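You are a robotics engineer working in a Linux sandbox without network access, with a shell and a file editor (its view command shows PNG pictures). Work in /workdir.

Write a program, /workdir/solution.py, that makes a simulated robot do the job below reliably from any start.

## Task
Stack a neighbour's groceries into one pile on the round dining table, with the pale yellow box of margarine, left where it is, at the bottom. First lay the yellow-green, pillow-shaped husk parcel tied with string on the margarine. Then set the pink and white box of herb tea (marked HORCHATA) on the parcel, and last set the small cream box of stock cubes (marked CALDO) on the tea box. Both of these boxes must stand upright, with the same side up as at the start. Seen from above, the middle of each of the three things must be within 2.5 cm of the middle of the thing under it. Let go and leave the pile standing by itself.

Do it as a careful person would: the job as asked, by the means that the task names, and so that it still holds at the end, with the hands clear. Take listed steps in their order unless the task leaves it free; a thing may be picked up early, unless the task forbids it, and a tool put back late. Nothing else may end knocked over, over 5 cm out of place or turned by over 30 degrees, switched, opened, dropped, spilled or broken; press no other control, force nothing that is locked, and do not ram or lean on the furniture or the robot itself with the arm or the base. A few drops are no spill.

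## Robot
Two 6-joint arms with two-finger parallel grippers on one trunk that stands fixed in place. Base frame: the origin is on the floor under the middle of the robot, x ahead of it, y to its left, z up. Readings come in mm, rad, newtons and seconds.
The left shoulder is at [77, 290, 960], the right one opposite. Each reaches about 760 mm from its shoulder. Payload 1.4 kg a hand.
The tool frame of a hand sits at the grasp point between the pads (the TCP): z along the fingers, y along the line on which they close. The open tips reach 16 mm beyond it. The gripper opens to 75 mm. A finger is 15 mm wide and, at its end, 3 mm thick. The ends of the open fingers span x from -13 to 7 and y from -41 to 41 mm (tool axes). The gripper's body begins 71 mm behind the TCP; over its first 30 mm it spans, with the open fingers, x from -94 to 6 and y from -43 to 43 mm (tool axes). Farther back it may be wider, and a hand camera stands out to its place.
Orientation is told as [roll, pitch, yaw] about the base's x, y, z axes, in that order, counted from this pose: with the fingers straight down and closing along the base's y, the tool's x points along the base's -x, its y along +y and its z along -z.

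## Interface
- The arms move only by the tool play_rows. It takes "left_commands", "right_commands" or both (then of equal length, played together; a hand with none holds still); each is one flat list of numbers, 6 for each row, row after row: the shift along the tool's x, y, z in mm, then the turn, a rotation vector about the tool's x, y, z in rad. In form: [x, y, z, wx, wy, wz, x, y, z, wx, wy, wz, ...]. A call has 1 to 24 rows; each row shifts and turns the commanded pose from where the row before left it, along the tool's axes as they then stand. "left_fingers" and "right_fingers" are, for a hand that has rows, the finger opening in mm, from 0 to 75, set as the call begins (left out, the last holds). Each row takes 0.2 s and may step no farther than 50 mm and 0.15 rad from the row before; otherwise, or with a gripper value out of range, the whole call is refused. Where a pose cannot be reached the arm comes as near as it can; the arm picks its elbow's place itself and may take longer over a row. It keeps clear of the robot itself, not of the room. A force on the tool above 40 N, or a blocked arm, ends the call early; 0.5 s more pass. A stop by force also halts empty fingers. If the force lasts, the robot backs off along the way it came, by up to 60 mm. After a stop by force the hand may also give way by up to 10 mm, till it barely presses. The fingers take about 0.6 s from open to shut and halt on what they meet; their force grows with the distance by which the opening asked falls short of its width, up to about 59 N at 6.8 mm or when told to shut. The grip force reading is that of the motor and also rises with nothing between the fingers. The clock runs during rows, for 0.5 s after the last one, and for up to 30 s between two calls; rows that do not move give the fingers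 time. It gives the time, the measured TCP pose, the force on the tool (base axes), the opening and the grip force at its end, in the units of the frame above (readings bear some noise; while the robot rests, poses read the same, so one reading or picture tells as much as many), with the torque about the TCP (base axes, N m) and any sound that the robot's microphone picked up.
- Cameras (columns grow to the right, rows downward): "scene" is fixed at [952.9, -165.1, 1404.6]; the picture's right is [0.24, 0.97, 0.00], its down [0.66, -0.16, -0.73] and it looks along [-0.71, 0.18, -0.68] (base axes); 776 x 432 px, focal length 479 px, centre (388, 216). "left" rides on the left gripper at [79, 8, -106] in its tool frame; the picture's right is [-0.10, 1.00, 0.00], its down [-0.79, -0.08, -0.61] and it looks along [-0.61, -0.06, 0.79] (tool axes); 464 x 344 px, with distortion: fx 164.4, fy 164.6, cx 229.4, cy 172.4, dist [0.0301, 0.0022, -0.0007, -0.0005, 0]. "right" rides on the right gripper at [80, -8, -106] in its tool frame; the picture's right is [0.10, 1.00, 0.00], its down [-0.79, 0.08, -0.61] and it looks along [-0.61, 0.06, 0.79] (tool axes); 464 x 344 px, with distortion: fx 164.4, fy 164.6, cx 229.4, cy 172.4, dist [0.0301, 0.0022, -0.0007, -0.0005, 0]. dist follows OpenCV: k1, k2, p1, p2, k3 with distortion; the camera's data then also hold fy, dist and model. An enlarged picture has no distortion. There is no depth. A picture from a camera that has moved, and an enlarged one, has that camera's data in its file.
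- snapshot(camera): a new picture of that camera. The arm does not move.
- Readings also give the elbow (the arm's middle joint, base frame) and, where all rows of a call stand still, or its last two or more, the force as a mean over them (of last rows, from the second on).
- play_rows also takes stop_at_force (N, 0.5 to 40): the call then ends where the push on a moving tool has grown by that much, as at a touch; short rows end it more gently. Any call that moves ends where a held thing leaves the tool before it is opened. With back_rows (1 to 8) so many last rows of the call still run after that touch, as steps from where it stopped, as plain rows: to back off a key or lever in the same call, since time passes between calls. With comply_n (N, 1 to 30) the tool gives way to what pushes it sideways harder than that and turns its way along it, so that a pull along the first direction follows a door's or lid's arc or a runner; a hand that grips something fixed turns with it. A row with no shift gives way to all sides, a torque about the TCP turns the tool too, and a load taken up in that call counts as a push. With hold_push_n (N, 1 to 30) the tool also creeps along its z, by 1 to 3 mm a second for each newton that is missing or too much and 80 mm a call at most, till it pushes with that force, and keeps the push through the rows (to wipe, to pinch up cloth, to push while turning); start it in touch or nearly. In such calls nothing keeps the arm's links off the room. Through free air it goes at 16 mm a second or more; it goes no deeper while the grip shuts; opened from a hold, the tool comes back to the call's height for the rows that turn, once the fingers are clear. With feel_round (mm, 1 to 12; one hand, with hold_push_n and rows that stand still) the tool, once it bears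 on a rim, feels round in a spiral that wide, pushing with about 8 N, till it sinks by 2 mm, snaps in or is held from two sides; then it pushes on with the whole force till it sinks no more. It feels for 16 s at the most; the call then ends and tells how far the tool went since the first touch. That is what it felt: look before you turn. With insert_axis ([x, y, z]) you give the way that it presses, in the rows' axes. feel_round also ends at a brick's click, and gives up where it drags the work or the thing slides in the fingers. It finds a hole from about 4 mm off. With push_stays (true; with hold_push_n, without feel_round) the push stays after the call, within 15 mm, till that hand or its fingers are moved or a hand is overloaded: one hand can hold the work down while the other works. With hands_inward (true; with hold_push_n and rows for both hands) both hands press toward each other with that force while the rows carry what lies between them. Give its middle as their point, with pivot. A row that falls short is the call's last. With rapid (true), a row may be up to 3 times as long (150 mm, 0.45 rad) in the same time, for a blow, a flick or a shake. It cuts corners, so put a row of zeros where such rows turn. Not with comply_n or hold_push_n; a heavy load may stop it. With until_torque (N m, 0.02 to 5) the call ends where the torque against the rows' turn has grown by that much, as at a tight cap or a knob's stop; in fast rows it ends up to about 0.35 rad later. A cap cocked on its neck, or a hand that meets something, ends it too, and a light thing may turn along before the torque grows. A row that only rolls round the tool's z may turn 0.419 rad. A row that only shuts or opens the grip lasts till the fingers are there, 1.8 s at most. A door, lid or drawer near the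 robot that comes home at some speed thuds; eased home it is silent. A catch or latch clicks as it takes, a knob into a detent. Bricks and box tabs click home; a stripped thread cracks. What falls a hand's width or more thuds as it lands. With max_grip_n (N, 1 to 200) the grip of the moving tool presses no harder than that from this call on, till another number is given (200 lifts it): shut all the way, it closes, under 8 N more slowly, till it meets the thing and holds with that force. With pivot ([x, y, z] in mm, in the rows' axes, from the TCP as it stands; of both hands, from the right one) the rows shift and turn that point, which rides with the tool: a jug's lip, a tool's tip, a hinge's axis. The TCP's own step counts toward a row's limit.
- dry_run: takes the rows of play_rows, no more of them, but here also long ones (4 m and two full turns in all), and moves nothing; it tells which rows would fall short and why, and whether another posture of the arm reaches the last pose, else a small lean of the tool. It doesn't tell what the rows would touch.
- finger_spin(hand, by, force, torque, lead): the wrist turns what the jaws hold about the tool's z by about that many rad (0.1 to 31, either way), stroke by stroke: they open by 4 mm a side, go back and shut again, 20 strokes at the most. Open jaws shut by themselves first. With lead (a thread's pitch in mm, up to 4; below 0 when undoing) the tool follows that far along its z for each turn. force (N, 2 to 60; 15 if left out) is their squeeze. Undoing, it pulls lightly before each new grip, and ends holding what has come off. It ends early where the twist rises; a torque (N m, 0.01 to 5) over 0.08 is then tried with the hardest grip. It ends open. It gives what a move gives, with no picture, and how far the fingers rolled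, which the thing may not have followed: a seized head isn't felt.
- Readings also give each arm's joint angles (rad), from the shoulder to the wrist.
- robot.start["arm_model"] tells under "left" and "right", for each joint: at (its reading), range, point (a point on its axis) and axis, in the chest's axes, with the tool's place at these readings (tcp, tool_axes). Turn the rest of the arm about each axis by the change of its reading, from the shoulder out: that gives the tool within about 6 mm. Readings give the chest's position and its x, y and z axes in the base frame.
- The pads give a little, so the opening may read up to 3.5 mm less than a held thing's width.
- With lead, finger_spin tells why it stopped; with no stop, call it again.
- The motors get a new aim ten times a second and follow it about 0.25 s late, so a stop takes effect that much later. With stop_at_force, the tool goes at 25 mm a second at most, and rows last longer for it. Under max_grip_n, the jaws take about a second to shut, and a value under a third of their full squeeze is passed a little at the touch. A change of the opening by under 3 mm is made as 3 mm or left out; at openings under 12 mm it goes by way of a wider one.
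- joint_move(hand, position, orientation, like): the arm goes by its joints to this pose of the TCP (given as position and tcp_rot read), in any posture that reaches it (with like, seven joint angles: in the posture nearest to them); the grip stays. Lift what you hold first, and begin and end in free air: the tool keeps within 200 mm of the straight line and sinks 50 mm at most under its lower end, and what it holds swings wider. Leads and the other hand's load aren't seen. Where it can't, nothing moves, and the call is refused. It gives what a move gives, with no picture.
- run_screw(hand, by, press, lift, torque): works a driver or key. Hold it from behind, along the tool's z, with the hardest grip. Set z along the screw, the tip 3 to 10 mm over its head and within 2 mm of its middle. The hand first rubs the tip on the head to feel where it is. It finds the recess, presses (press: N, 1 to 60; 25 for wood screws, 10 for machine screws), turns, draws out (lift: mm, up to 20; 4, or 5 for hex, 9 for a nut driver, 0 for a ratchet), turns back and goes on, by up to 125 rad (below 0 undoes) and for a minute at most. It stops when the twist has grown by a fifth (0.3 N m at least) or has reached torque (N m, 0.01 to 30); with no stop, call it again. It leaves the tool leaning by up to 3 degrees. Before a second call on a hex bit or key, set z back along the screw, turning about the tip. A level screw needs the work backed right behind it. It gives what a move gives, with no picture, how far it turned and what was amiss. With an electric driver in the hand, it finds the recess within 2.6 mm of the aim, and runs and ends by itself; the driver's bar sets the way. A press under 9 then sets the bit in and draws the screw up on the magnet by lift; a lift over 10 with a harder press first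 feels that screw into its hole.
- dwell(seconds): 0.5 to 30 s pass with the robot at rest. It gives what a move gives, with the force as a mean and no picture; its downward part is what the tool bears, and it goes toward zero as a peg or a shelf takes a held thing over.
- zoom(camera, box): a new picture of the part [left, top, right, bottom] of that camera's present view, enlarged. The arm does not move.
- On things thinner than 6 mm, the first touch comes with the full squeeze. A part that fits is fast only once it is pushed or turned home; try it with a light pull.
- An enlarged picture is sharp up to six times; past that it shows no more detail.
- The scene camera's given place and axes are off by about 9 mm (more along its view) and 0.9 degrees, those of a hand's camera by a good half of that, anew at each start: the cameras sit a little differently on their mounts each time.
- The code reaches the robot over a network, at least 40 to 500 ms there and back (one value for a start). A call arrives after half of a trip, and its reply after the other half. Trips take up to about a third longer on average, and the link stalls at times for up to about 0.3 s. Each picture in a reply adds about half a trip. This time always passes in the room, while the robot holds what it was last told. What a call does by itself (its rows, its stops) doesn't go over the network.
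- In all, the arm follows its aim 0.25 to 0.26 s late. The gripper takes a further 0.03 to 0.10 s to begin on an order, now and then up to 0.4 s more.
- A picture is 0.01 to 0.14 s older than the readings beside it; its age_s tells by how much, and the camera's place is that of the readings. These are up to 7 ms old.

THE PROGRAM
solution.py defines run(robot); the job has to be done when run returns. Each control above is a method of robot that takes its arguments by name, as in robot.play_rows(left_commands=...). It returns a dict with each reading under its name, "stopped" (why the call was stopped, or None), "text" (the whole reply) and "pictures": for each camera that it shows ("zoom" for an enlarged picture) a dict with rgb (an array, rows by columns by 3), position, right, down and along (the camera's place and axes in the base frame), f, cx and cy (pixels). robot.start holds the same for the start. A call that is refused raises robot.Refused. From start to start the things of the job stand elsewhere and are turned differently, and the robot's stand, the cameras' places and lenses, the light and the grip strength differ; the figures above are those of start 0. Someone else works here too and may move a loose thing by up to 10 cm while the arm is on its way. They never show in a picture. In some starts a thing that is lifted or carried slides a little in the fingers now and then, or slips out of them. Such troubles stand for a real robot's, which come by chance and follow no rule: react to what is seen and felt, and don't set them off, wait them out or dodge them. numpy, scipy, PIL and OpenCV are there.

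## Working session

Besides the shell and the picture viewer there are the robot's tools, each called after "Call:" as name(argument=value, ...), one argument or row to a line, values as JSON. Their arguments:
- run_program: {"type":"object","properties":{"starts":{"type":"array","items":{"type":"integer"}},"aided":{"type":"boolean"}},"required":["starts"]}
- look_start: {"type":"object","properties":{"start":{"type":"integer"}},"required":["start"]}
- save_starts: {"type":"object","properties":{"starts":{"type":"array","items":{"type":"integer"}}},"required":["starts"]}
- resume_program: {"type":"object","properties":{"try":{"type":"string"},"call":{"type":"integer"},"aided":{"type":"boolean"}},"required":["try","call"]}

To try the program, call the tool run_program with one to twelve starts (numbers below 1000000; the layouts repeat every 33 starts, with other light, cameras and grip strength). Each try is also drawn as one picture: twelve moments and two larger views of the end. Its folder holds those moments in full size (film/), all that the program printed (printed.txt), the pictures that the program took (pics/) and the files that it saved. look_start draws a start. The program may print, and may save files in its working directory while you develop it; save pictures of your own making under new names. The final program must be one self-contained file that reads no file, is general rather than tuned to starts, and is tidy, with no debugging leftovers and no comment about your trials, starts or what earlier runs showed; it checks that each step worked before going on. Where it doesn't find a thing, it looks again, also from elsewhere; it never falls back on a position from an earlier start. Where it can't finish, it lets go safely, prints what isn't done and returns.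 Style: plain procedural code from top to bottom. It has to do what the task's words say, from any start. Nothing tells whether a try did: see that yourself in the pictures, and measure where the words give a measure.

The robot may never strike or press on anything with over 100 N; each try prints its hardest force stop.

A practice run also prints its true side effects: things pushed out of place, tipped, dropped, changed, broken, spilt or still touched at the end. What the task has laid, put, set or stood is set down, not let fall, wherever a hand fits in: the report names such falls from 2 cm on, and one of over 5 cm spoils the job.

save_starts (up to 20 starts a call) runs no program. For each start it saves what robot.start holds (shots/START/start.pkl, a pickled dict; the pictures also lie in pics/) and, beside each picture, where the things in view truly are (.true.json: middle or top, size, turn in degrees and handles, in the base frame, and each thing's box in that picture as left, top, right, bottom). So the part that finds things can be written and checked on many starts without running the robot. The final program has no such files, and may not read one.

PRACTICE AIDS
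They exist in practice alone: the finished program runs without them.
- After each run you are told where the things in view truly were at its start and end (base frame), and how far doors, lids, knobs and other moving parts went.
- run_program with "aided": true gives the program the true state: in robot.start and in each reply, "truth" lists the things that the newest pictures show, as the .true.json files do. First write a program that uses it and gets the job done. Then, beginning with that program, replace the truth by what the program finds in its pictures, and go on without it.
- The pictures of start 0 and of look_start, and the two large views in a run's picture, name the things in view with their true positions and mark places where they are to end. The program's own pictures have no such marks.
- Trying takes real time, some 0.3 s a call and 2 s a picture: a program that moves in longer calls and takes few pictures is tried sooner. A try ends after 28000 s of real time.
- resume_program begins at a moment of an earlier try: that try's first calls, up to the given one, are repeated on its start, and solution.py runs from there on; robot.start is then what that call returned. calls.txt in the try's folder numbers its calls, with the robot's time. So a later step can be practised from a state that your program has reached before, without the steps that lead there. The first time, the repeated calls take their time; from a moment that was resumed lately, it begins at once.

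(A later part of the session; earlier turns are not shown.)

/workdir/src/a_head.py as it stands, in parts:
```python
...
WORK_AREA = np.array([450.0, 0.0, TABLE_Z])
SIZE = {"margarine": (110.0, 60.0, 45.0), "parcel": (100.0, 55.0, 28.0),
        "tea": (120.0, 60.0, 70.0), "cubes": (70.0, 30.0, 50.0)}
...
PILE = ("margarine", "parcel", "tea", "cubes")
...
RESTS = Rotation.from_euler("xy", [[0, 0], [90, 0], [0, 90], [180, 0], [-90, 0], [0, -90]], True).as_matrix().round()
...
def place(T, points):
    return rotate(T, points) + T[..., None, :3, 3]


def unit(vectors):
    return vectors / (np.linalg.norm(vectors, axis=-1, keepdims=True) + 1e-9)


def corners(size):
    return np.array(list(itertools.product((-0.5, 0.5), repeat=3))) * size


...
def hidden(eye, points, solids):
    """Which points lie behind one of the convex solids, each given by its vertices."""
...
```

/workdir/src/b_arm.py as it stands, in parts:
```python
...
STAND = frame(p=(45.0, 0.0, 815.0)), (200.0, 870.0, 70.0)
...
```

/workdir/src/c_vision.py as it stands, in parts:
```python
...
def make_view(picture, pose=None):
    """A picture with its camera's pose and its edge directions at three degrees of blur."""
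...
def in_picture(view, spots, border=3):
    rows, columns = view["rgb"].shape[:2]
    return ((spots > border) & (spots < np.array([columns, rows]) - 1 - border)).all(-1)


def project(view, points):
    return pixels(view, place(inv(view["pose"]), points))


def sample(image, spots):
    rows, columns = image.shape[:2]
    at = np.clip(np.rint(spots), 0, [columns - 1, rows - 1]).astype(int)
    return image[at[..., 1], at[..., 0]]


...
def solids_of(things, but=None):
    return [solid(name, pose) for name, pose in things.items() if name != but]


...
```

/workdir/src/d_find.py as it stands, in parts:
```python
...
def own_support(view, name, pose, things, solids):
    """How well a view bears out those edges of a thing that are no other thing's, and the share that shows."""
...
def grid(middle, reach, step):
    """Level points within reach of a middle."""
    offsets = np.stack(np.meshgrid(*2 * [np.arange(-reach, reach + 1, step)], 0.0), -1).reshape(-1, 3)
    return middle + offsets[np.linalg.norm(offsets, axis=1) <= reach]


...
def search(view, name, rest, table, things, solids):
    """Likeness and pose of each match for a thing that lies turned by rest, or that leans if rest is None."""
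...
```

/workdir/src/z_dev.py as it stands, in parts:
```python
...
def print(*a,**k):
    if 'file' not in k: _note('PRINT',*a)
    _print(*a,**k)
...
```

View /workdir/dev/v.png

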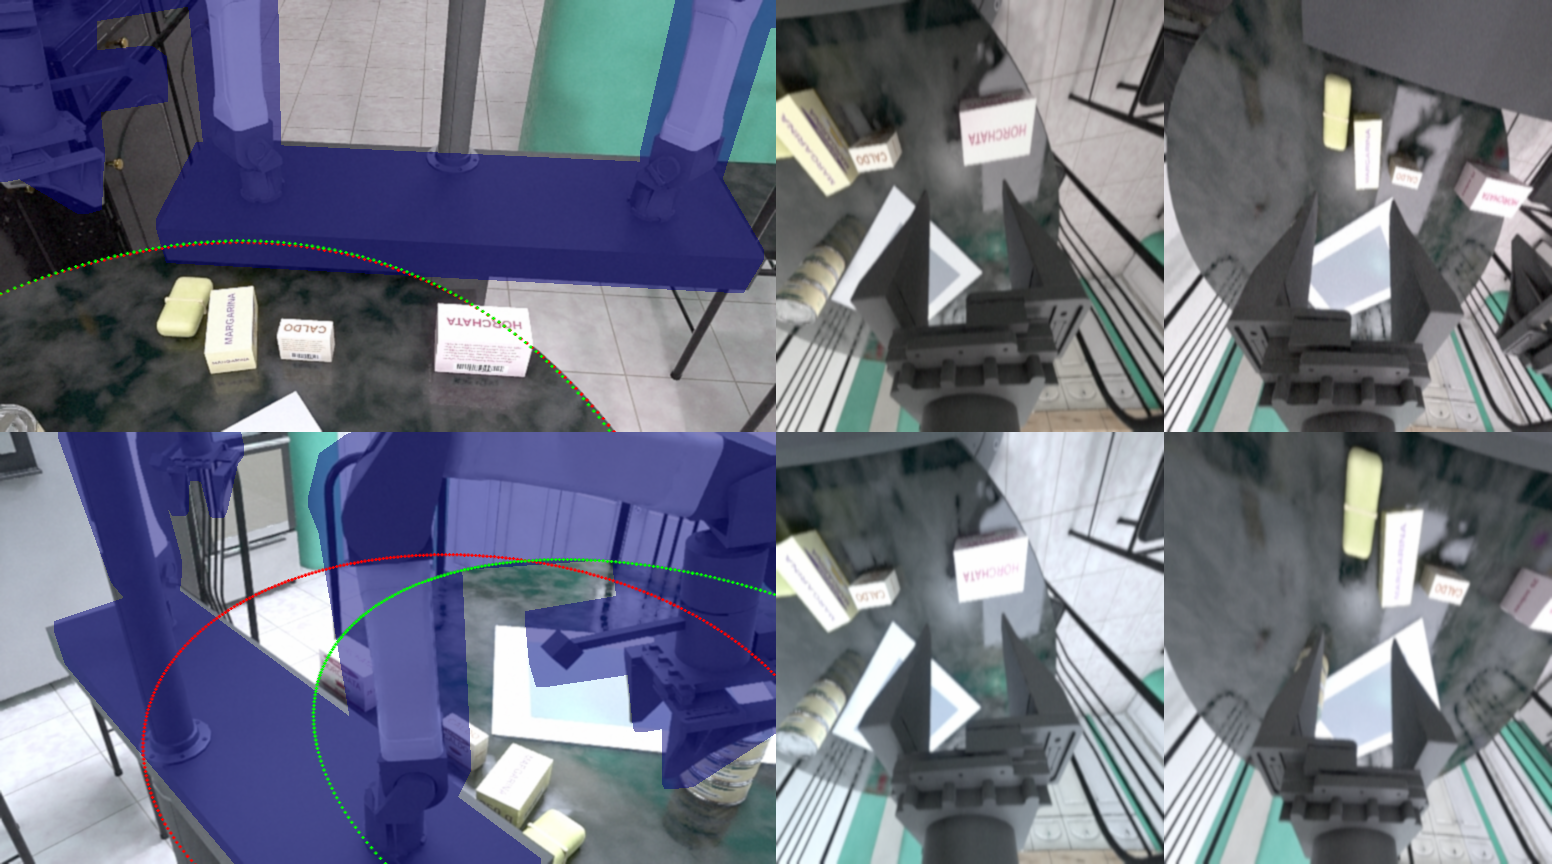

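```bash
cd /workdir/dev && export OMP_NUM_THREADS=1 && cat > t_plain.py <<'E'
from lib import *
import multiprocessing as mp
D=pickle.load(open('views.pkl','rb'));STS=[place(STAND[0],corners(STAND[1]))]
def feats(view,name,pose,solids):
    eye,size=view['pose'][:3,3],np.array(SIZE[name]);inside=np.array(list(itertools.product(np.linspace(-.4,.4,9),repeat=2)));P=[]
    for axis,side in itertools.product(range(3),(-1,1)):
        face=place(pose,np.roll(np.c_[np.full(len(inside),side/2),inside],axis,1)*size)
        if unit(eye-face.mean(0))@pose[:3,axis]*side>.2: P.append(face)
    P=np.concatenate(P);u=project(view,P);c=sample(view['rgb'],u[in_picture(view,u)&~hidden(eye,P,solids)])
    if len(c)<10: return (np.nan,)*2
    g=np.log(c[:,1]+25);return (c.min(1)>240).mean(),np.percentile(g,90)-np.percentile(g,10)
def one(k):
    d=D[k];out=[];W=d['W'];sol=d['arms']+STS
    for tag in ('pic','zoom'):
        v=make_view(d[tag]);v['pose']=d['err']@v['pose'];v['cast']=make_view(d['pic'])['cast']
        for name in W:
            sup,share=own_support(v,name,W[name],W,sol)
            if share>.3: out.append(('T',d['s'],tag,name,sup,*feats(v,name,W[name],sol+solids_of(W,name))))
        if tag=='pic' and 'cubes' in W:
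            oth={a:b for a,b in W.items() if a!='cubes'};cov=sol+[place(W['cubes'],corners(np.add(SIZE['cubes'],25)))]
            for rest in RESTS[:3]:
                for l,P in search(v,'cubes',rest,grid(WORK_AREA,520,4),oth,cov):
                    if l>.45: out.append(('F',d['s'],tag,'cubes',l,*feats(v,'cubes',P,cov+solids_of(oth)),P[:3,3].round()))
    return out
if __name__=='__main__':
    R=[r for o in mp.Pool(2).imap(one,range(len(D))) for r in o];pickle.dump(R,open('plain.pkl','wb'));np.set_printoptions(precision=2)
    for n in PILE:
        A=np.array([r[4:7] for r in R if r[0]=='T' and r[3]==n]);print(n,len(A),'blown',np.nanpercentile(A[:,1],[50,90,98,100]),'range',np.nanpercentile(A[:,2],[0,2,10,50]))
    for r in sorted([r for r in R if r[0]=='F'],key=lambda r:-r[4])[:45]: print(r[1],np.array(r[4:7]),r[7])
E
timeout 1500 python t_plain.py > plain.txt 2>&1; cat plain.txt
```

```text
margarine 128 blown [0.   0.3  0.45 0.48] range [0.07 0.19 0.59 1.07]
parcel 125 blown [0.   0.   0.   0.11] range [0.06 0.07 1.01 1.44]
tea 128 blown [0.2  0.36 0.41 0.54] range [0.25 0.31 0.75 1.04]
cubes 128 blown [0.14 0.29 0.35 0.71] range [0.12 0.28 0.58 1.02]
93 [0.67 1.   0.  ] [542. -76. 785.]
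26 [0.63 0.   1.02] [416.  33. 830.]
93 [0.61 1.   0.01] [ 397. -187.  785.]
74 [0.59 0.25 1.49] [455. -19. 795.]
65 [0.59 0.   0.27] [446.  97. 795.]
83 [0.57 0.   0.12] [ 234. -125.  795.]
83 [0.56 0.   0.09] [ 263. -127.  795.]
62 [0.55 0.57 0.31] [473.  35. 795.]
39 [0.55 0.21 0.95] [502.  88. 795.]
77 [0.52 0.   0.42] [214. 185. 785.]
92 [0.51 0.   1.34] [393.  56. 795.]
42 [0.51 0.46 0.4 ] [441.  84. 795.]
0 [0.51 0.3  1.6 ] [565.  25. 795.]
95 [0.5  0.   1.47] [482.  29. 795.]
47 [0.5  0.   0.12] [179. 408. 785.]
47 [0.5  0.   0.11] [178. 428. 795.]
47 [0.5  0.   0.14] [178. 424. 785.]
71 [0.5  0.   0.11] [179. 440. 795.]
35 [0.5  0.47 0.48] [550.   5. 795.]
55 [0.5  0.32 0.93] [506.  -4. 795.]
36 [0.5  0.25 1.5 ] [477. 133. 795.]
51 [0.49 0.   1.37] [355. 184. 795.]
22 [0.49 0.   1.  ] [507.  -2. 795.]
76 [0.49 0.   0.17] [218. -88. 775.]
77 [0.49 0.   0.92] [485.  36. 795.]
33 [0.48 0.49 0.75] [556. -20. 830.]
66 [0.48 0.3  1.46] [566.  12. 795.]
47 [0.48 0.   0.14] [178. 412. 795.]
69 [0.48 0.   1.41] [210. 312. 775.]
45 [0.48 0.32 1.63] [564.  -3. 795.]
44 [0.48 0.   0.92] [215. 181. 785.]
45 [0.48 0.   1.32] [199. 124. 785.]
47 [0.48 0.   0.06] [181. 380. 785.]
22 [0.48 0.   0.3 ] [494.  12. 795.]
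46 [0.47 0.   0.08] [234. -48. 795.]
116 [0.47 0.   0.4 ] [ 694. -311.  775.]
53 [0.47 0.46 0.13] [426.   7. 795.]
71 [0.47 0.   0.09] [186. 416. 795.]
72 [0.47 0.   0.49] [310. -72. 785.]
39 [0.47 0.   1.44] [217. 213. 785.]
72 [0.47 0.   0.09] [223. -47. 795.]
42 [0.47 0.   0.07] [ 550. -457.  785.]
59 [0.46 0.   0.82] [170. 420. 795.]
77 [0.46 0.   0.24] [470.  49. 795.]
46 [0.46 0.   1.55] [442.  28. 795.]
```

```bash
cd /workdir; ls; cat build.sh; wc -l src/*.py; ls runs | tail -20
```

```text
__pycache__
build.sh
dev
pics
runs
shots
solution.py
src
start0
#!/bin/bash
# build.sh [final]: concatenate the parts; without "final" the dev tail is appended
cd /workdir
if [ "$1" = final ]; then cat src/[a-y]_*.py > solution.py; else cat src/[a-z]_*.py > solution.py; fi
python -m py_compile solution.py && wc -l solution.py
  156 src/a_head.py
  122 src/b_arm.py
  214 src/c_vision.py
  167 src/d_find.py
  151 src/e_move.py
   91 src/f_sight.py
  178 src/g_survey.py
  176 src/h_plan.py
  193 src/k_job.py
  115 src/z_dev.py
 1563 total
018_start83
018_start84
018_start85
018_start86
018_start87
018_start88
018_start89
018_start90
019_start116
019_start49
019_start50
019_start55
019_start62
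019_start83
019_start91
019_start92
019_start93
019_start94
019_start95
019_start96
```

```bash
cd /workdir; cat src/a_head.py src/b_arm.py src/c_vision.py
```

```text
"""Stack the parcel, the tea box and the stock cubes on the margarine.

The things are found by fitting their outlines to the scene camera's pictures. Since the arms'
readings are off, every grip and every set-down is steered by the hand's own camera.
Poses are 4 x 4 matrices in the base frame; lengths are in mm, angles in degrees unless noted.
"""
import itertools

import cv2
import numpy as np
from scipy.optimize import least_squares
from scipy.signal import detrend
from scipy.sparse import coo_matrix
from scipy.sparse.csgraph import dijkstra
from scipy.spatial import ConvexHull
from scipy.spatial.distance import cdist
from scipy.spatial.transform import Rotation

TABLE_Z = 760.0
TABLE_RADIUS = 555.0
WORK_AREA = np.array([450.0, 0.0, TABLE_Z])
SIZE = {"margarine": (110.0, 60.0, 45.0), "parcel": (100.0, 55.0, 28.0),
        "tea": (120.0, 60.0, 70.0), "cubes": (70.0, 30.0, 50.0)}
ROUNDING = {"margarine": 0.0, "parcel": 11.0, "tea": 0.0, "cubes": 0.0}
# Yellowness and redness of the things (logarithms of colour ratios): usual values and their scatter.
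TINT = {"margarine": ((0.19, 0.035), (0.045, 0.02)), "parcel": ((0.35, 0.0), (0.05, 0.018)),
        "tea": ((-0.015, 0.095), (0.03, 0.03)), "cubes": ((0.095, 0.052), (0.04, 0.02))}
# How dark the two boxes' print is on each face (axis, side), from the bottom up; their undersides are blank.
PRINT = {(0, -1): "00000200000", (0, 1): "00000200000", (1, -1): "21440032256", (1, 1): "23301111100",
         (2, 1): "00013331000"}
BOXES = ("tea", "cubes")
PILE = ("margarine", "parcel", "tea", "cubes")
HANDS = ("left", "right")
PARKING_SWING = {"left": 40.0, "right": -45.0}
OPEN = 75.0
GRIP_FORCE = {"parcel": 5.0, "tea": 9.0, "cubes": 9.0}
GRIP_DEPTH = {"parcel": 12.0, "tea": 30.0, "cubes": 28.0}
TRAVEL_GAP = 50.0
WELL_CENTRED = 18.0
MOST_MOVES = 14
MOST_LOOKOUTS = 5
HOPELESS = 70.0
# The share of an outline that a picture has to bear out.
GOOD_FIT, FAIR_FIT, NO_FIT = 0.5, 0.3, 0.15
# How far a thing may be from where it is thought to be.
SURE, UNSURE = 1.5, 5.0
# How far (shift, twist) a hand may be from where it is thought to be, for each round of a fit.
WIDE, NEAR, FINE = ((14, 2.5), (5, 1.5), (2, 0.7)), ((4, 1.0),), ((2, 0.5),)
UP = np.array([0.0, 0.0, 1.0])
FINGERS_DOWN = np.diag([-1.0, 1.0, -1.0])
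# A box upright, on a side and on an end; then the same with the opposite face up.
RESTS = Rotation.from_euler("xy", [[0, 0], [90, 0], [0, 90], [180, 0], [-90, 0], [0, -90]], True).as_matrix().round()


# ---------------------------------------------------------------- poses and solids

def frame(R=np.eye(3), p=(0.0, 0.0, 0.0)):
    """A pose, or a stack of poses, from rotations and positions."""
    R, p = np.asarray(R, float), np.asarray(p, float)
    T = np.zeros(np.broadcast_shapes(R.shape[:-2], p.shape[:-1]) + (4, 4))
    T[..., :3, :3], T[..., :3, 3], T[..., 3, 3] = R, p, 1.0
    return T


def turn(axes, degrees):
    return Rotation.from_euler(axes, degrees, degrees=True).as_matrix()


def nudge(step):
    """The pose for a shift and a rotation vector in degrees, six numbers in all."""
    step = np.asarray(step, float)
    return frame(Rotation.from_rotvec(step[..., 3:], degrees=True).as_matrix(), step[..., :3])


def step_of(T):
    return np.r_[T[:3, 3], Rotation.from_matrix(T[:3, :3]).as_rotvec(degrees=True)]


def inv(T):
    return np.linalg.inv(T)


def raised(T, height):
    return frame(p=np.multiply.outer(height, UP)) @ T


def distance(a, b):
    return np.linalg.norm((a - b)[:3, 3])


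def shortfall(value, wanted):
    """A cost that is zero with enough to spare, one with nothing to spare and grows beyond."""
    return np.maximum(0, 1 - value / wanted) ** 2


def rotate(T, vectors):
    return vectors @ np.swapaxes(T[..., :3, :3], -1, -2)


def place(T, points):
    return rotate(T, points) + T[..., None, :3, 3]


def unit(vectors):
    return vectors / (np.linalg.norm(vectors, axis=-1, keepdims=True) + 1e-9)


def corners(size):
    return np.array(list(itertools.product((-0.5, 0.5), repeat=3))) * size


def top_of(name, pose):
    return pose[..., 2, 3] + np.abs(pose[..., 2, :3]) @ SIZE[name] / 2


def foot_of(name, pose):
    return 2 * pose[..., 2, 3] - top_of(name, pose)


def rest_of(pose):
    """The turn that puts a thing squarely on the face that is lowest in a pose."""
    return max(RESTS, key=lambda rest: rest[2] @ pose[2, :3])


def is_upright(pose):
    return pose[2, 2] > 0.98


def standing(name, rest, spots):
    """The poses of a thing that is turned by rest and has its foot on the spots."""
    return raised(frame(rest, spots), top_of(name, frame(rest)))


def alike(a, b):
    """Whether two poses of a box fill about the same space."""
    return distance(a, b) < 12 and np.abs(np.diag(a[:3, :3].T @ b[:3, :3])).min() > 0.95


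def box_distance(points, T, size):
    """Signed distance of points from a box."""
    out = np.abs((points - T[:3, 3]) @ T[:3, :3]) - np.array(size) / 2
    return np.linalg.norm(np.maximum(out, 0), axis=-1) + np.minimum(out.max(-1), 0)


def hidden(eye, points, solids):
    """Which points lie behind one of the convex solids, each given by its vertices."""
    result = np.zeros(points.shape[:-1], bool)
    for vertices in solids:
        planes = np.unique(ConvexHull(vertices).equations.round(5), axis=0)
        outside = planes[:, :3] @ eye + planes[:, 3]
        slope = (points - eye) @ planes[:, :3].T
        crossing = -outside / np.where(slope == 0, 1e-9, slope)
        enter = np.where(slope < 0, crossing, 0).max(-1)
        leave = np.where(slope < 0, 1, crossing).min(-1)
        result |= np.maximum(enter, 0) < np.minimum(leave, 1)
    return result


# ---------------------------------------------------------------- the arm and the hand

# The edge of an open finger as its camera sees it, from the inner base round the tip (tool axes).
FINGER_EDGE = np.array([[-41.2, 37.5, -36.2], [-16.6, 37.5, 0.8], [-4.1, 37.5, 14.2], [6.4, 37.3, 13.5],
                        [7.4, 39.6, 13.0], [8.2, 43.8, -15.0], [8.5, 51.2, -33.1], [9.7, 58.2, -53.5]])
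STAND = frame(p=(45.0, 0.0, 815.0)), (200.0, 870.0, 70.0)
# Points of the hand, and how far from its stand the robot keeps each of them.
GUARDED = np.array([[87, 0, -116, 38], [0, 42, 10, 20], [0, -42, 10, 20], [0, 62, -55, 20], [0, -62, -55, 20]])


def read_pose(reply, hand):
    return frame(turn("xyz", np.degrees(reply[hand + "_tcp_rot"])) @ FINGERS_DOWN, reply[hand + "_position"])


def arm_geometry(start, hand):
    """Link lengths and angle limits of an arm, from the robot's own model."""
    model = start["arm_model"][hand]
    point, axis = np.array(model["point"]) + start["chest position"], np.array(model["axis"])
    tool = frame(np.array(model["tool_axes"]).T, np.add(model["tcp"], start["chest position"]))
    wrist = point[6] + axis[6] * ((point[5] - point[6]) @ axis[6])
    arm = {"base": np.r_[point[0, :2], point[1, 2]], "offset": np.linalg.norm((point[1] - point[0])[:2]),
           "upper": np.linalg.norm(point[3] - point[1]), "fore": np.linalg.norm(point[4] - point[3]),
           "neck": np.linalg.norm(wrist - point[4]), "wrist": place(inv(tool), wrist[None])}
    angles = posture(arm, tool)[0]
    side = np.array([-np.sin(angles[0]), np.cos(angles[0]), 0])
    joints = [0, 1, 3, 4, 5, 6]
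    sense = np.sign((axis[joints] * [UP, side, side, side, np.cross(tool[:3, 2], side), tool[:3, 2]]).sum(1))
    leeway = np.array(model["range"])[joints] - np.array(model["at"])[joints, None]
    arm["limits"] = np.sort(angles[:, None] + sense[:, None] * leeway, axis=1)
    return arm


def posture(arm, tool):
    """Joint angles (rad), the reach to spare, and shoulder, elbow, neck and wrist for tool poses."""
    wrist = place(tool, arm["wrist"])[..., 0, :]
    offset, fingers = wrist - arm["base"], tool[..., :3, 2]
    swing = np.arctan2(offset[..., 1], offset[..., 0])
    out = np.stack([np.cos(swing), np.sin(swing), 0 * swing], -1)

    def direction(from_vertical):
        return out * np.sin(from_vertical)[..., None] + UP * np.cos(from_vertical)[..., None]

    lean = np.arcsin(np.clip((fingers * np.cross(UP, out)).sum(-1), -1, 1))
    pitch = np.arctan2((fingers * out).sum(-1), fingers[..., 2]) % (2 * np.pi)
    shoulder, neck = arm["base"] + arm["offset"] * out, wrist - arm["neck"] * direction(pitch)
    span, upper, fore = np.linalg.norm(neck - shoulder, axis=-1), arm["upper"], arm["fore"]
    bend = np.arccos(np.clip((span ** 2 - upper ** 2 - fore ** 2) / (2 * upper * fore), -1, 1))
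    rise = (np.arctan2(((neck - shoulder) * out).sum(-1), (neck - shoulder)[..., 2])
            - np.arctan2(fore * np.sin(bend), upper + fore * np.cos(bend)))
    hinge = direction(pitch + np.pi / 2)
    roll = np.arctan2(-(tool[..., :3, 1] * hinge).sum(-1), (tool[..., :3, 0] * hinge).sum(-1))
    return (np.stack([swing, rise, bend, pitch - rise - bend, lean, roll], -1), upper + fore - span,
            np.stack([shoulder, shoulder + upper * direction(rise), neck, wrist], -2))


def reach_margin(arm, tool):
    """How far tool poses are from the arm's limits, in mm; negative when out of reach."""
    angles, spare, _ = posture(arm, tool)
    room = np.minimum(angles - arm["limits"][:, 0], arm["limits"][:, 1] - angles).min(-1)
    gap = (box_distance(place(tool, GUARDED[:, :3]), *STAND) - GUARDED[:, 3]).min(-1)
    return np.min([spare, 150 * room, 2 * gap], 0)


def hand_solids(tool, opening):
    """The two fingers and the gripper's body as convex solids."""
    finger = np.array([[-7, -1, 16], [9, -1, 16], [-7, 5, 16], [9, 5, 16], [-22, -1, 0],
                       [-70, -1, -65], [11, -1, -65], [-70, 26, -65], [11, 26, -65]]) + [0, opening / 2, 0]
    body = corners((108, 2 * max(46, opening / 2 + 26), 150)) + [-42, 0, -135]
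    return [place(tool, part) for part in (finger, finger * [1, -1, 1], body)]


def arm_solids(arm, tool, opening):
    joints = posture(arm, tool)[2]
    ball = unit(np.array([v for v in itertools.product((-1, 0, 1), repeat=3) if any(v)]))
    links = [np.r_[a + radius * ball, b + radius * ball] for a, b, radius in zip(joints, joints[1:], (50, 55, 85))]
    return links + hand_solids(tool, opening) + [place(tool, corners((120, 36, 44)) + [48, 0, -120])]


def hand_balls(opening):
    """The hand as balls (x, y, z, radius) in the tool's frame; the fingers' ones have no radius."""
    balls = [(x, side * (opening / 2 + 3 + 0.27 * back), 16 - back, 0)
             for back in (0, 10, 22, 36, 50, 64, 78) for side in (-1, 1)
             for x in np.linspace(-13 - 0.9 * back, 7, 2 + back // 25)]
    half = max(45, opening / 2 + 24) - 12
    balls += [(x, y, -76, 12) for x in np.linspace(-82, -4, 5) for y in np.linspace(-half, half, 6)]
    balls += [(-44, 0, -120, 36), (-44, 0, -150, 40), (-44, 0, -180, 50), (87, 0, -116, 22)]
    return np.array(balls + [(x, 0, -122, 9) for x in (10, 30, 50, 70)], float)


def surface(name):
    """Points spread over a thing."""
    return np.array(list(itertools.product(*(np.linspace(-0.5, 0.5, count) for count in (7, 4, 3))))) * SIZE[name]


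def gap_between(name, pose, things):
    """How near a thing comes to the nearest of some others."""
    points = place(pose, surface(name))
    return min((box_distance(points, things[other], SIZE[other]).min() for other in things), default=0)


def width_in(name, grip):
    """A thing's size along the line on which the fingers close."""
    return SIZE[name][np.abs(grip[1, :3]).argmax()]


def load_balls(name, grip):
    return np.c_[place(grip, surface(name)), np.zeros(len(surface(name)))]


def clearance(tool, balls, things):
    """The least distance of the balls, at tool poses, from the things, the table and the robot's stand.

    Things that stand on others get a wider berth; the fingers may come down to the table.
    """
    points = place(tool, balls[:, :3])
    room = np.minimum(points[..., 2] - TABLE_Z + 20 * (balls[:, 3] == 0), box_distance(points, *STAND))
    for name, pose in things.items():
        berth = ROUNDING[name] + 8 * (foot_of(name, pose) > TABLE_Z + 20)
        room = np.minimum(room, box_distance(points, pose, np.array(SIZE[name]) - 2 * ROUNDING[name]) - berth)
    return (room - balls[:, 3]).min(-1)


# ---------------------------------------------------------------- pictures

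def make_view(picture, pose=None):
    """A picture with its camera's pose and its edge directions at three degrees of blur."""
    if pose is None:
        pose = frame(np.column_stack([picture[a] for a in ("right", "down", "along")]), picture["position"])
    rgb = cv2.GaussianBlur(np.asarray(picture["rgb"], np.float32), (0, 0), 0.8)
    logs = np.log(rgb + 25)
    gx, gy = (cv2.Sobel(logs, cv2.CV_32F, *order, scale=1 / 8) for order in ((1, 0), (0, 1)))
    xx, yy, xy = (gx * gx).mean(2), (gy * gy).mean(2), (gx * gy).mean(2)
    field = np.dstack([xx - yy, 2 * xy]) / (xx + yy + 0.018 ** 2)[..., None]
    brightness = cv2.dilate(rgb.max(2), np.ones((3, 3)))
    return {"pose": pose, "rgb": rgb, "lens": picture.get("dist"),
            "focal": np.array([picture["f"], picture.get("fy", picture["f"])]),
            "centre": np.array([picture["cx"], picture["cy"]]) - 0.5,
            "cast": np.median(np.log((rgb + 8) / (rgb[..., 1:2] + 8)), axis=(0, 1)),
            "glare": cv2.erode(rgb.min(2), np.ones((3, 3))) > 240,
            "brightness": brightness / np.percentile(brightness, 99.5),
            "fields": [cv2.GaussianBlur(field, (0, 0), blur) for blur in (0.6, 1.5, 3.0)]}


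def pixels(view, points):
    """Picture coordinates of points given in the camera's frame; far outside if behind it."""
    ahead = points[..., 2] > 0.3 * np.hypot(points[..., 0], points[..., 1]) + 1
    x, y = (np.where(ahead, points[..., i] / np.maximum(points[..., 2], 1), 9) for i in (0, 1))
    if view["lens"] is not None:
        k1, k2, p1, p2, k3 = view["lens"]
        r2 = x * x + y * y
        gain = 1 + r2 * (k1 + r2 * (k2 + r2 * k3))
        x, y = (x * gain + 2 * p1 * x * y + p2 * (r2 + 2 * x * x),
                y * gain + 2 * p2 * x * y + p1 * (r2 + 2 * y * y))
    return np.stack([x, y], -1) * view["focal"] + view["centre"]


def in_picture(view, spots, border=3):
    rows, columns = view["rgb"].shape[:2]
    return ((spots > border) & (spots < np.array([columns, rows]) - 1 - border)).all(-1)


def project(view, points):
    return pixels(view, place(inv(view["pose"]), points))


def sample(image, spots):
    rows, columns = image.shape[:2]
    at = np.clip(np.rint(spots), 0, [columns - 1, rows - 1]).astype(int)
    return image[at[..., 1], at[..., 0]]


def edge_match(view, points, tangents, blur):
    """How well the picture shows an edge of the right direction at each point (camera's frame)."""
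    spots = pixels(view, points)
    along = unit(pixels(view, points + tangents) - spots)
    field = sample(view["fields"][blur], spots)
    match = field[..., 0] * (along[..., 1] ** 2 - along[..., 0] ** 2) - 2 * field[..., 1] * along.prod(-1)
    return np.where(in_picture(view, spots), match, 0)


def edge_support(view, points, tangents):
    """The sharpest edge match; glare neither bears an edge out nor refutes it."""
    return np.where(sample(view["glare"], pixels(view, points)), 0.45, edge_match(view, points, tangents, 0))


def nearest_edges(view, points, tangents, reach):
    """For each point: the strongest edge nearby, its normal and how clear it is."""
    spots = pixels(view, points)
    along = unit(pixels(view, points + tangents) - spots)
    normal = along[:, ::-1] * [1, -1]
    offsets = np.arange(-reach - 1, reach + 1.1, 0.5)
    profile = 0
    for side in (-1.5, 0, 1.5):
        lines = ((spots + side * along)[:, None] + offsets[:, None] * normal[:, None]).astype(np.float32)
        profile = profile + cv2.remap(view["rgb"], lines, None, cv2.INTER_LINEAR,
                                      borderMode=cv2.BORDER_REPLICATE) / 3
    change = np.linalg.norm(profile[:, 2:] - profile[:, :-2], axis=2) / np.sqrt(3)
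    peak = (change[:, 1:-1] >= change[:, :-2]) & (change[:, 1:-1] > change[:, 2:])
    clear = change[:, 1:-1] / (change[:, 1:-1] + 1.5 + 0.04 * profile[:, 2:-2].mean(2))
    merit = peak * clear ** 2 * np.exp(-0.5 * (offsets[2:-2] / reach) ** 2)
    index, best = np.arange(len(spots)), merit.argmax(1)
    before, top, after = (change[index, best + k] for k in range(3))
    shift = offsets[2:-2][best] + np.clip(0.25 * (after - before) / (2 * top - before - after + 1e-6), -0.3, 0.3)
    return spots + shift[:, None] * normal, normal, merit[index, best] * in_picture(view, spots)


# ---------------------------------------------------------------- outlines and their fit

def outline(name, eye, spacing):
    """Points and tangents along a thing's edges, and which of them face an eye in its frame."""
    radius = ROUNDING[name]
    half = np.array(SIZE[name]) / 2 - radius
    points, tangents, first, second = [], [], [], []
    for axis, a, b in itertools.product(range(3), (-1, 1), (-1, 1)):
        along, one, other = np.roll(np.eye(3), -axis, 0) * [[1], [a], [b]]
        count = max(1, int(round(2 * half[axis] / spacing)))
        for share in (np.arange(count) + 0.5) / count * 2 - 1:
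            points.append((share * along + one + other) * half)
            tangents.append(along)
            first.append(one)
            second.append(other)
    points, tangents, first, second = map(np.array, (points, tangents, first, second))
    sight = eye[..., None, :] - points
    faces = [(sight * normal).sum(-1) > radius for normal in (first, second)]
    if radius == 0:
        return np.broadcast_to(points, sight.shape), tangents, faces[0] | faces[1]
    outward = unit(np.cross(tangents, sight))
    outward *= np.sign((outward * (first + second)).sum(-1, keepdims=True))
    return points + radius * outward, tangents, faces[0] ^ faces[1]


def corner_arcs(name, eye):
    """Points and tangents, a millimetre apart, where an eye sees the rim of a thing's rounded corners."""
    radius = ROUNDING[name]
    centres = corners(np.array(SIZE[name]) - 2 * radius)[:, None]
    sight, angles = unit(eye - centres), np.arange(0, 2 * np.pi, 1 / radius)[:, None]
    across = unit(np.cross(sight, UP))
    outward = np.cos(angles) * across + np.sin(angles) * np.cross(sight, across)
    on_corner = (outward * centres > 0).all(-1)
    return (centres + radius * outward)[on_corner], np.cross(sight, outward)[on_corner]


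def solid(name, pose):
    return place(pose, corners(np.array(SIZE[name]) - 0.4 * ROUNDING[name] + 1.5))


def solids_of(things, but=None):
    return [solid(name, pose) for name, pose in things.items() if name != but]


def visible_outline(view, name, pose, solids):
    """The part of a thing's outline that a view can show, evenly spread in it, and its share of the whole."""
    eye, seen = view["pose"][:3, 3], inv(view["pose"]) @ pose
    points, tangents, facing = outline(name, inv(seen)[:3, 3], 1.0)
    points, tangents = points[facing], tangents[facing]
    if ROUNDING[name]:
        points, tangents = map(np.concatenate, zip((points, tangents), corner_arcs(name, inv(seen)[:3, 3])))
    spots = pixels(view, place(seen, points))
    lengths = np.linalg.norm(pixels(view, place(seen, points + tangents)) - spots, axis=1)
    shown = in_picture(view, spots) & ~hidden(eye, place(pose, points), solids)
    keep = shown & (np.diff(np.cumsum(lengths) // 3, prepend=0) > 0)
    return points[keep], tangents[keep], shown.mean() if keep.sum() >= 12 else 0.0


def search_shift(view, points, tangents, pivot, spread, effort):
    """The few best distinct steps about a pivot that bring an outline onto the picture's edges."""
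    rng = np.random.default_rng(0)
    chosen = rng.permutation(len(points))[:140]
    points, tangents = place(inv(pivot), points[chosen]), rotate(inv(pivot), tangents[chosen])
    to_camera, spread = inv(view["pose"]) @ pivot, np.array(spread, float)

    def merit(draws, blur):
        T = (to_camera @ nudge(draws * spread)).astype(np.float32)
        match = edge_match(view, place(T, points.astype(np.float32)), rotate(T, tangents.astype(np.float32)), blur)
        return match.mean(1) - 0.004 / (1 + blur) * (draws ** 2).sum(1)

    def image_of(draws):
        return pixels(view, place(to_camera @ nudge(draws * spread), points[:30]))

    draws = rng.normal(size=(effort, 6)) * rng.uniform(0.3, 1.3, (effort, 1))
    draws = draws[np.argsort(-merit(draws, 2))[:400]]
    images, seeds = image_of(draws), []
    for i in range(len(draws)):
        if len(seeds) < 2 + effort // 600 and all(np.abs(images[i] - images[j]).mean() > 3 for j in seeds):
            seeds.append(i)
    draws = draws[seeds]
    pixels_per_unit = np.abs(image_of(np.eye(6) * 0.1) - image_of(np.zeros((1, 6)))).mean((1, 2)) * 10
    for blur, stride in ((2, 2.5), (2, 1.8), (1, 1.4), (1, 1.0), (1, 0.7), (0, 0.5), (0, 0.35)):
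        width = np.minimum(stride / (pixels_per_unit + 1e-6), 0.25 * stride)
        trials = draws[:, None] + rng.normal(size=(len(draws), 100, 6)) * width * (np.arange(100) > 0)[:, None]
        merits = merit(trials.reshape(-1, 6), blur).reshape(len(draws), -1)
        draws = trials[np.arange(len(draws)), merits.argmax(1)]
    return draws[np.argsort(-merits.max(1))[:1 + effort // 2000]] * spread


def refine(view, bodies, pivot, spread, start):
    """Fit bodies (pose, points, tangents, slack) to the edges, by a common step and one each."""
    sigma = np.concatenate([spread] + [body[3] for body in bodies]).astype(float)
    free = sigma > 0
    to_camera, from_pivot = inv(view["pose"]), inv(pivot)

    def poses_for(x):
        steps = np.zeros(len(sigma))
        steps[free] = x * sigma[free]
        moves = nudge(steps.reshape(-1, 6))
        return pivot @ moves[0] @ from_pivot, [body[0] @ move for body, move in zip(bodies, moves[1:])]

    def in_camera(x, part=1):
        common, poses = poses_for(x)
        carry = place if part == 1 else rotate
        return np.concatenate([carry(to_camera @ common @ pose, body[part]) for body, pose in zip(bodies, poses)])

    x = np.r_[start, np.zeros(6 * len(bodies))][free] / sigma[free]
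    for reach in (4.0, 3.0, 2.0, 1.5):
        spots, normals, weights = nearest_edges(view, in_camera(x), in_camera(x, 2), reach)

        def misfit(x):
            gaps = ((pixels(view, in_camera(x)) - spots) * normals).sum(1) / (0.3 * reach)
            return np.r_[0.15 * reach * np.sign(gaps) * np.sqrt(weights * np.log1p(gaps ** 2)), x]

        x = least_squares(misfit, x, max_nfev=6).x
    match = edge_support(view, in_camera(x), in_camera(x, 2))
    parts = np.split(match, np.cumsum([len(body[1]) for body in bodies])[:-1])
    common, poses = poses_for(x)
    return {"common": common, "poses": poses, "support": [part.mean() for part in parts],
            "merit": match.mean() - 0.002 * x @ x}


def align(view, bodies, pivot, spread, effort=6000):
    """Search widely, refine the best guesses and return the best fit."""
    points = np.concatenate([place(body[0], body[1]) for body in bodies])
    tangents = np.concatenate([rotate(body[0], body[2]) for body in bodies])
    starts = search_shift(view, points, tangents, pivot, spread, effort)
    return max((refine(view, bodies, pivot, spread, start) for start in starts), key=lambda fit: fit["merit"])
```

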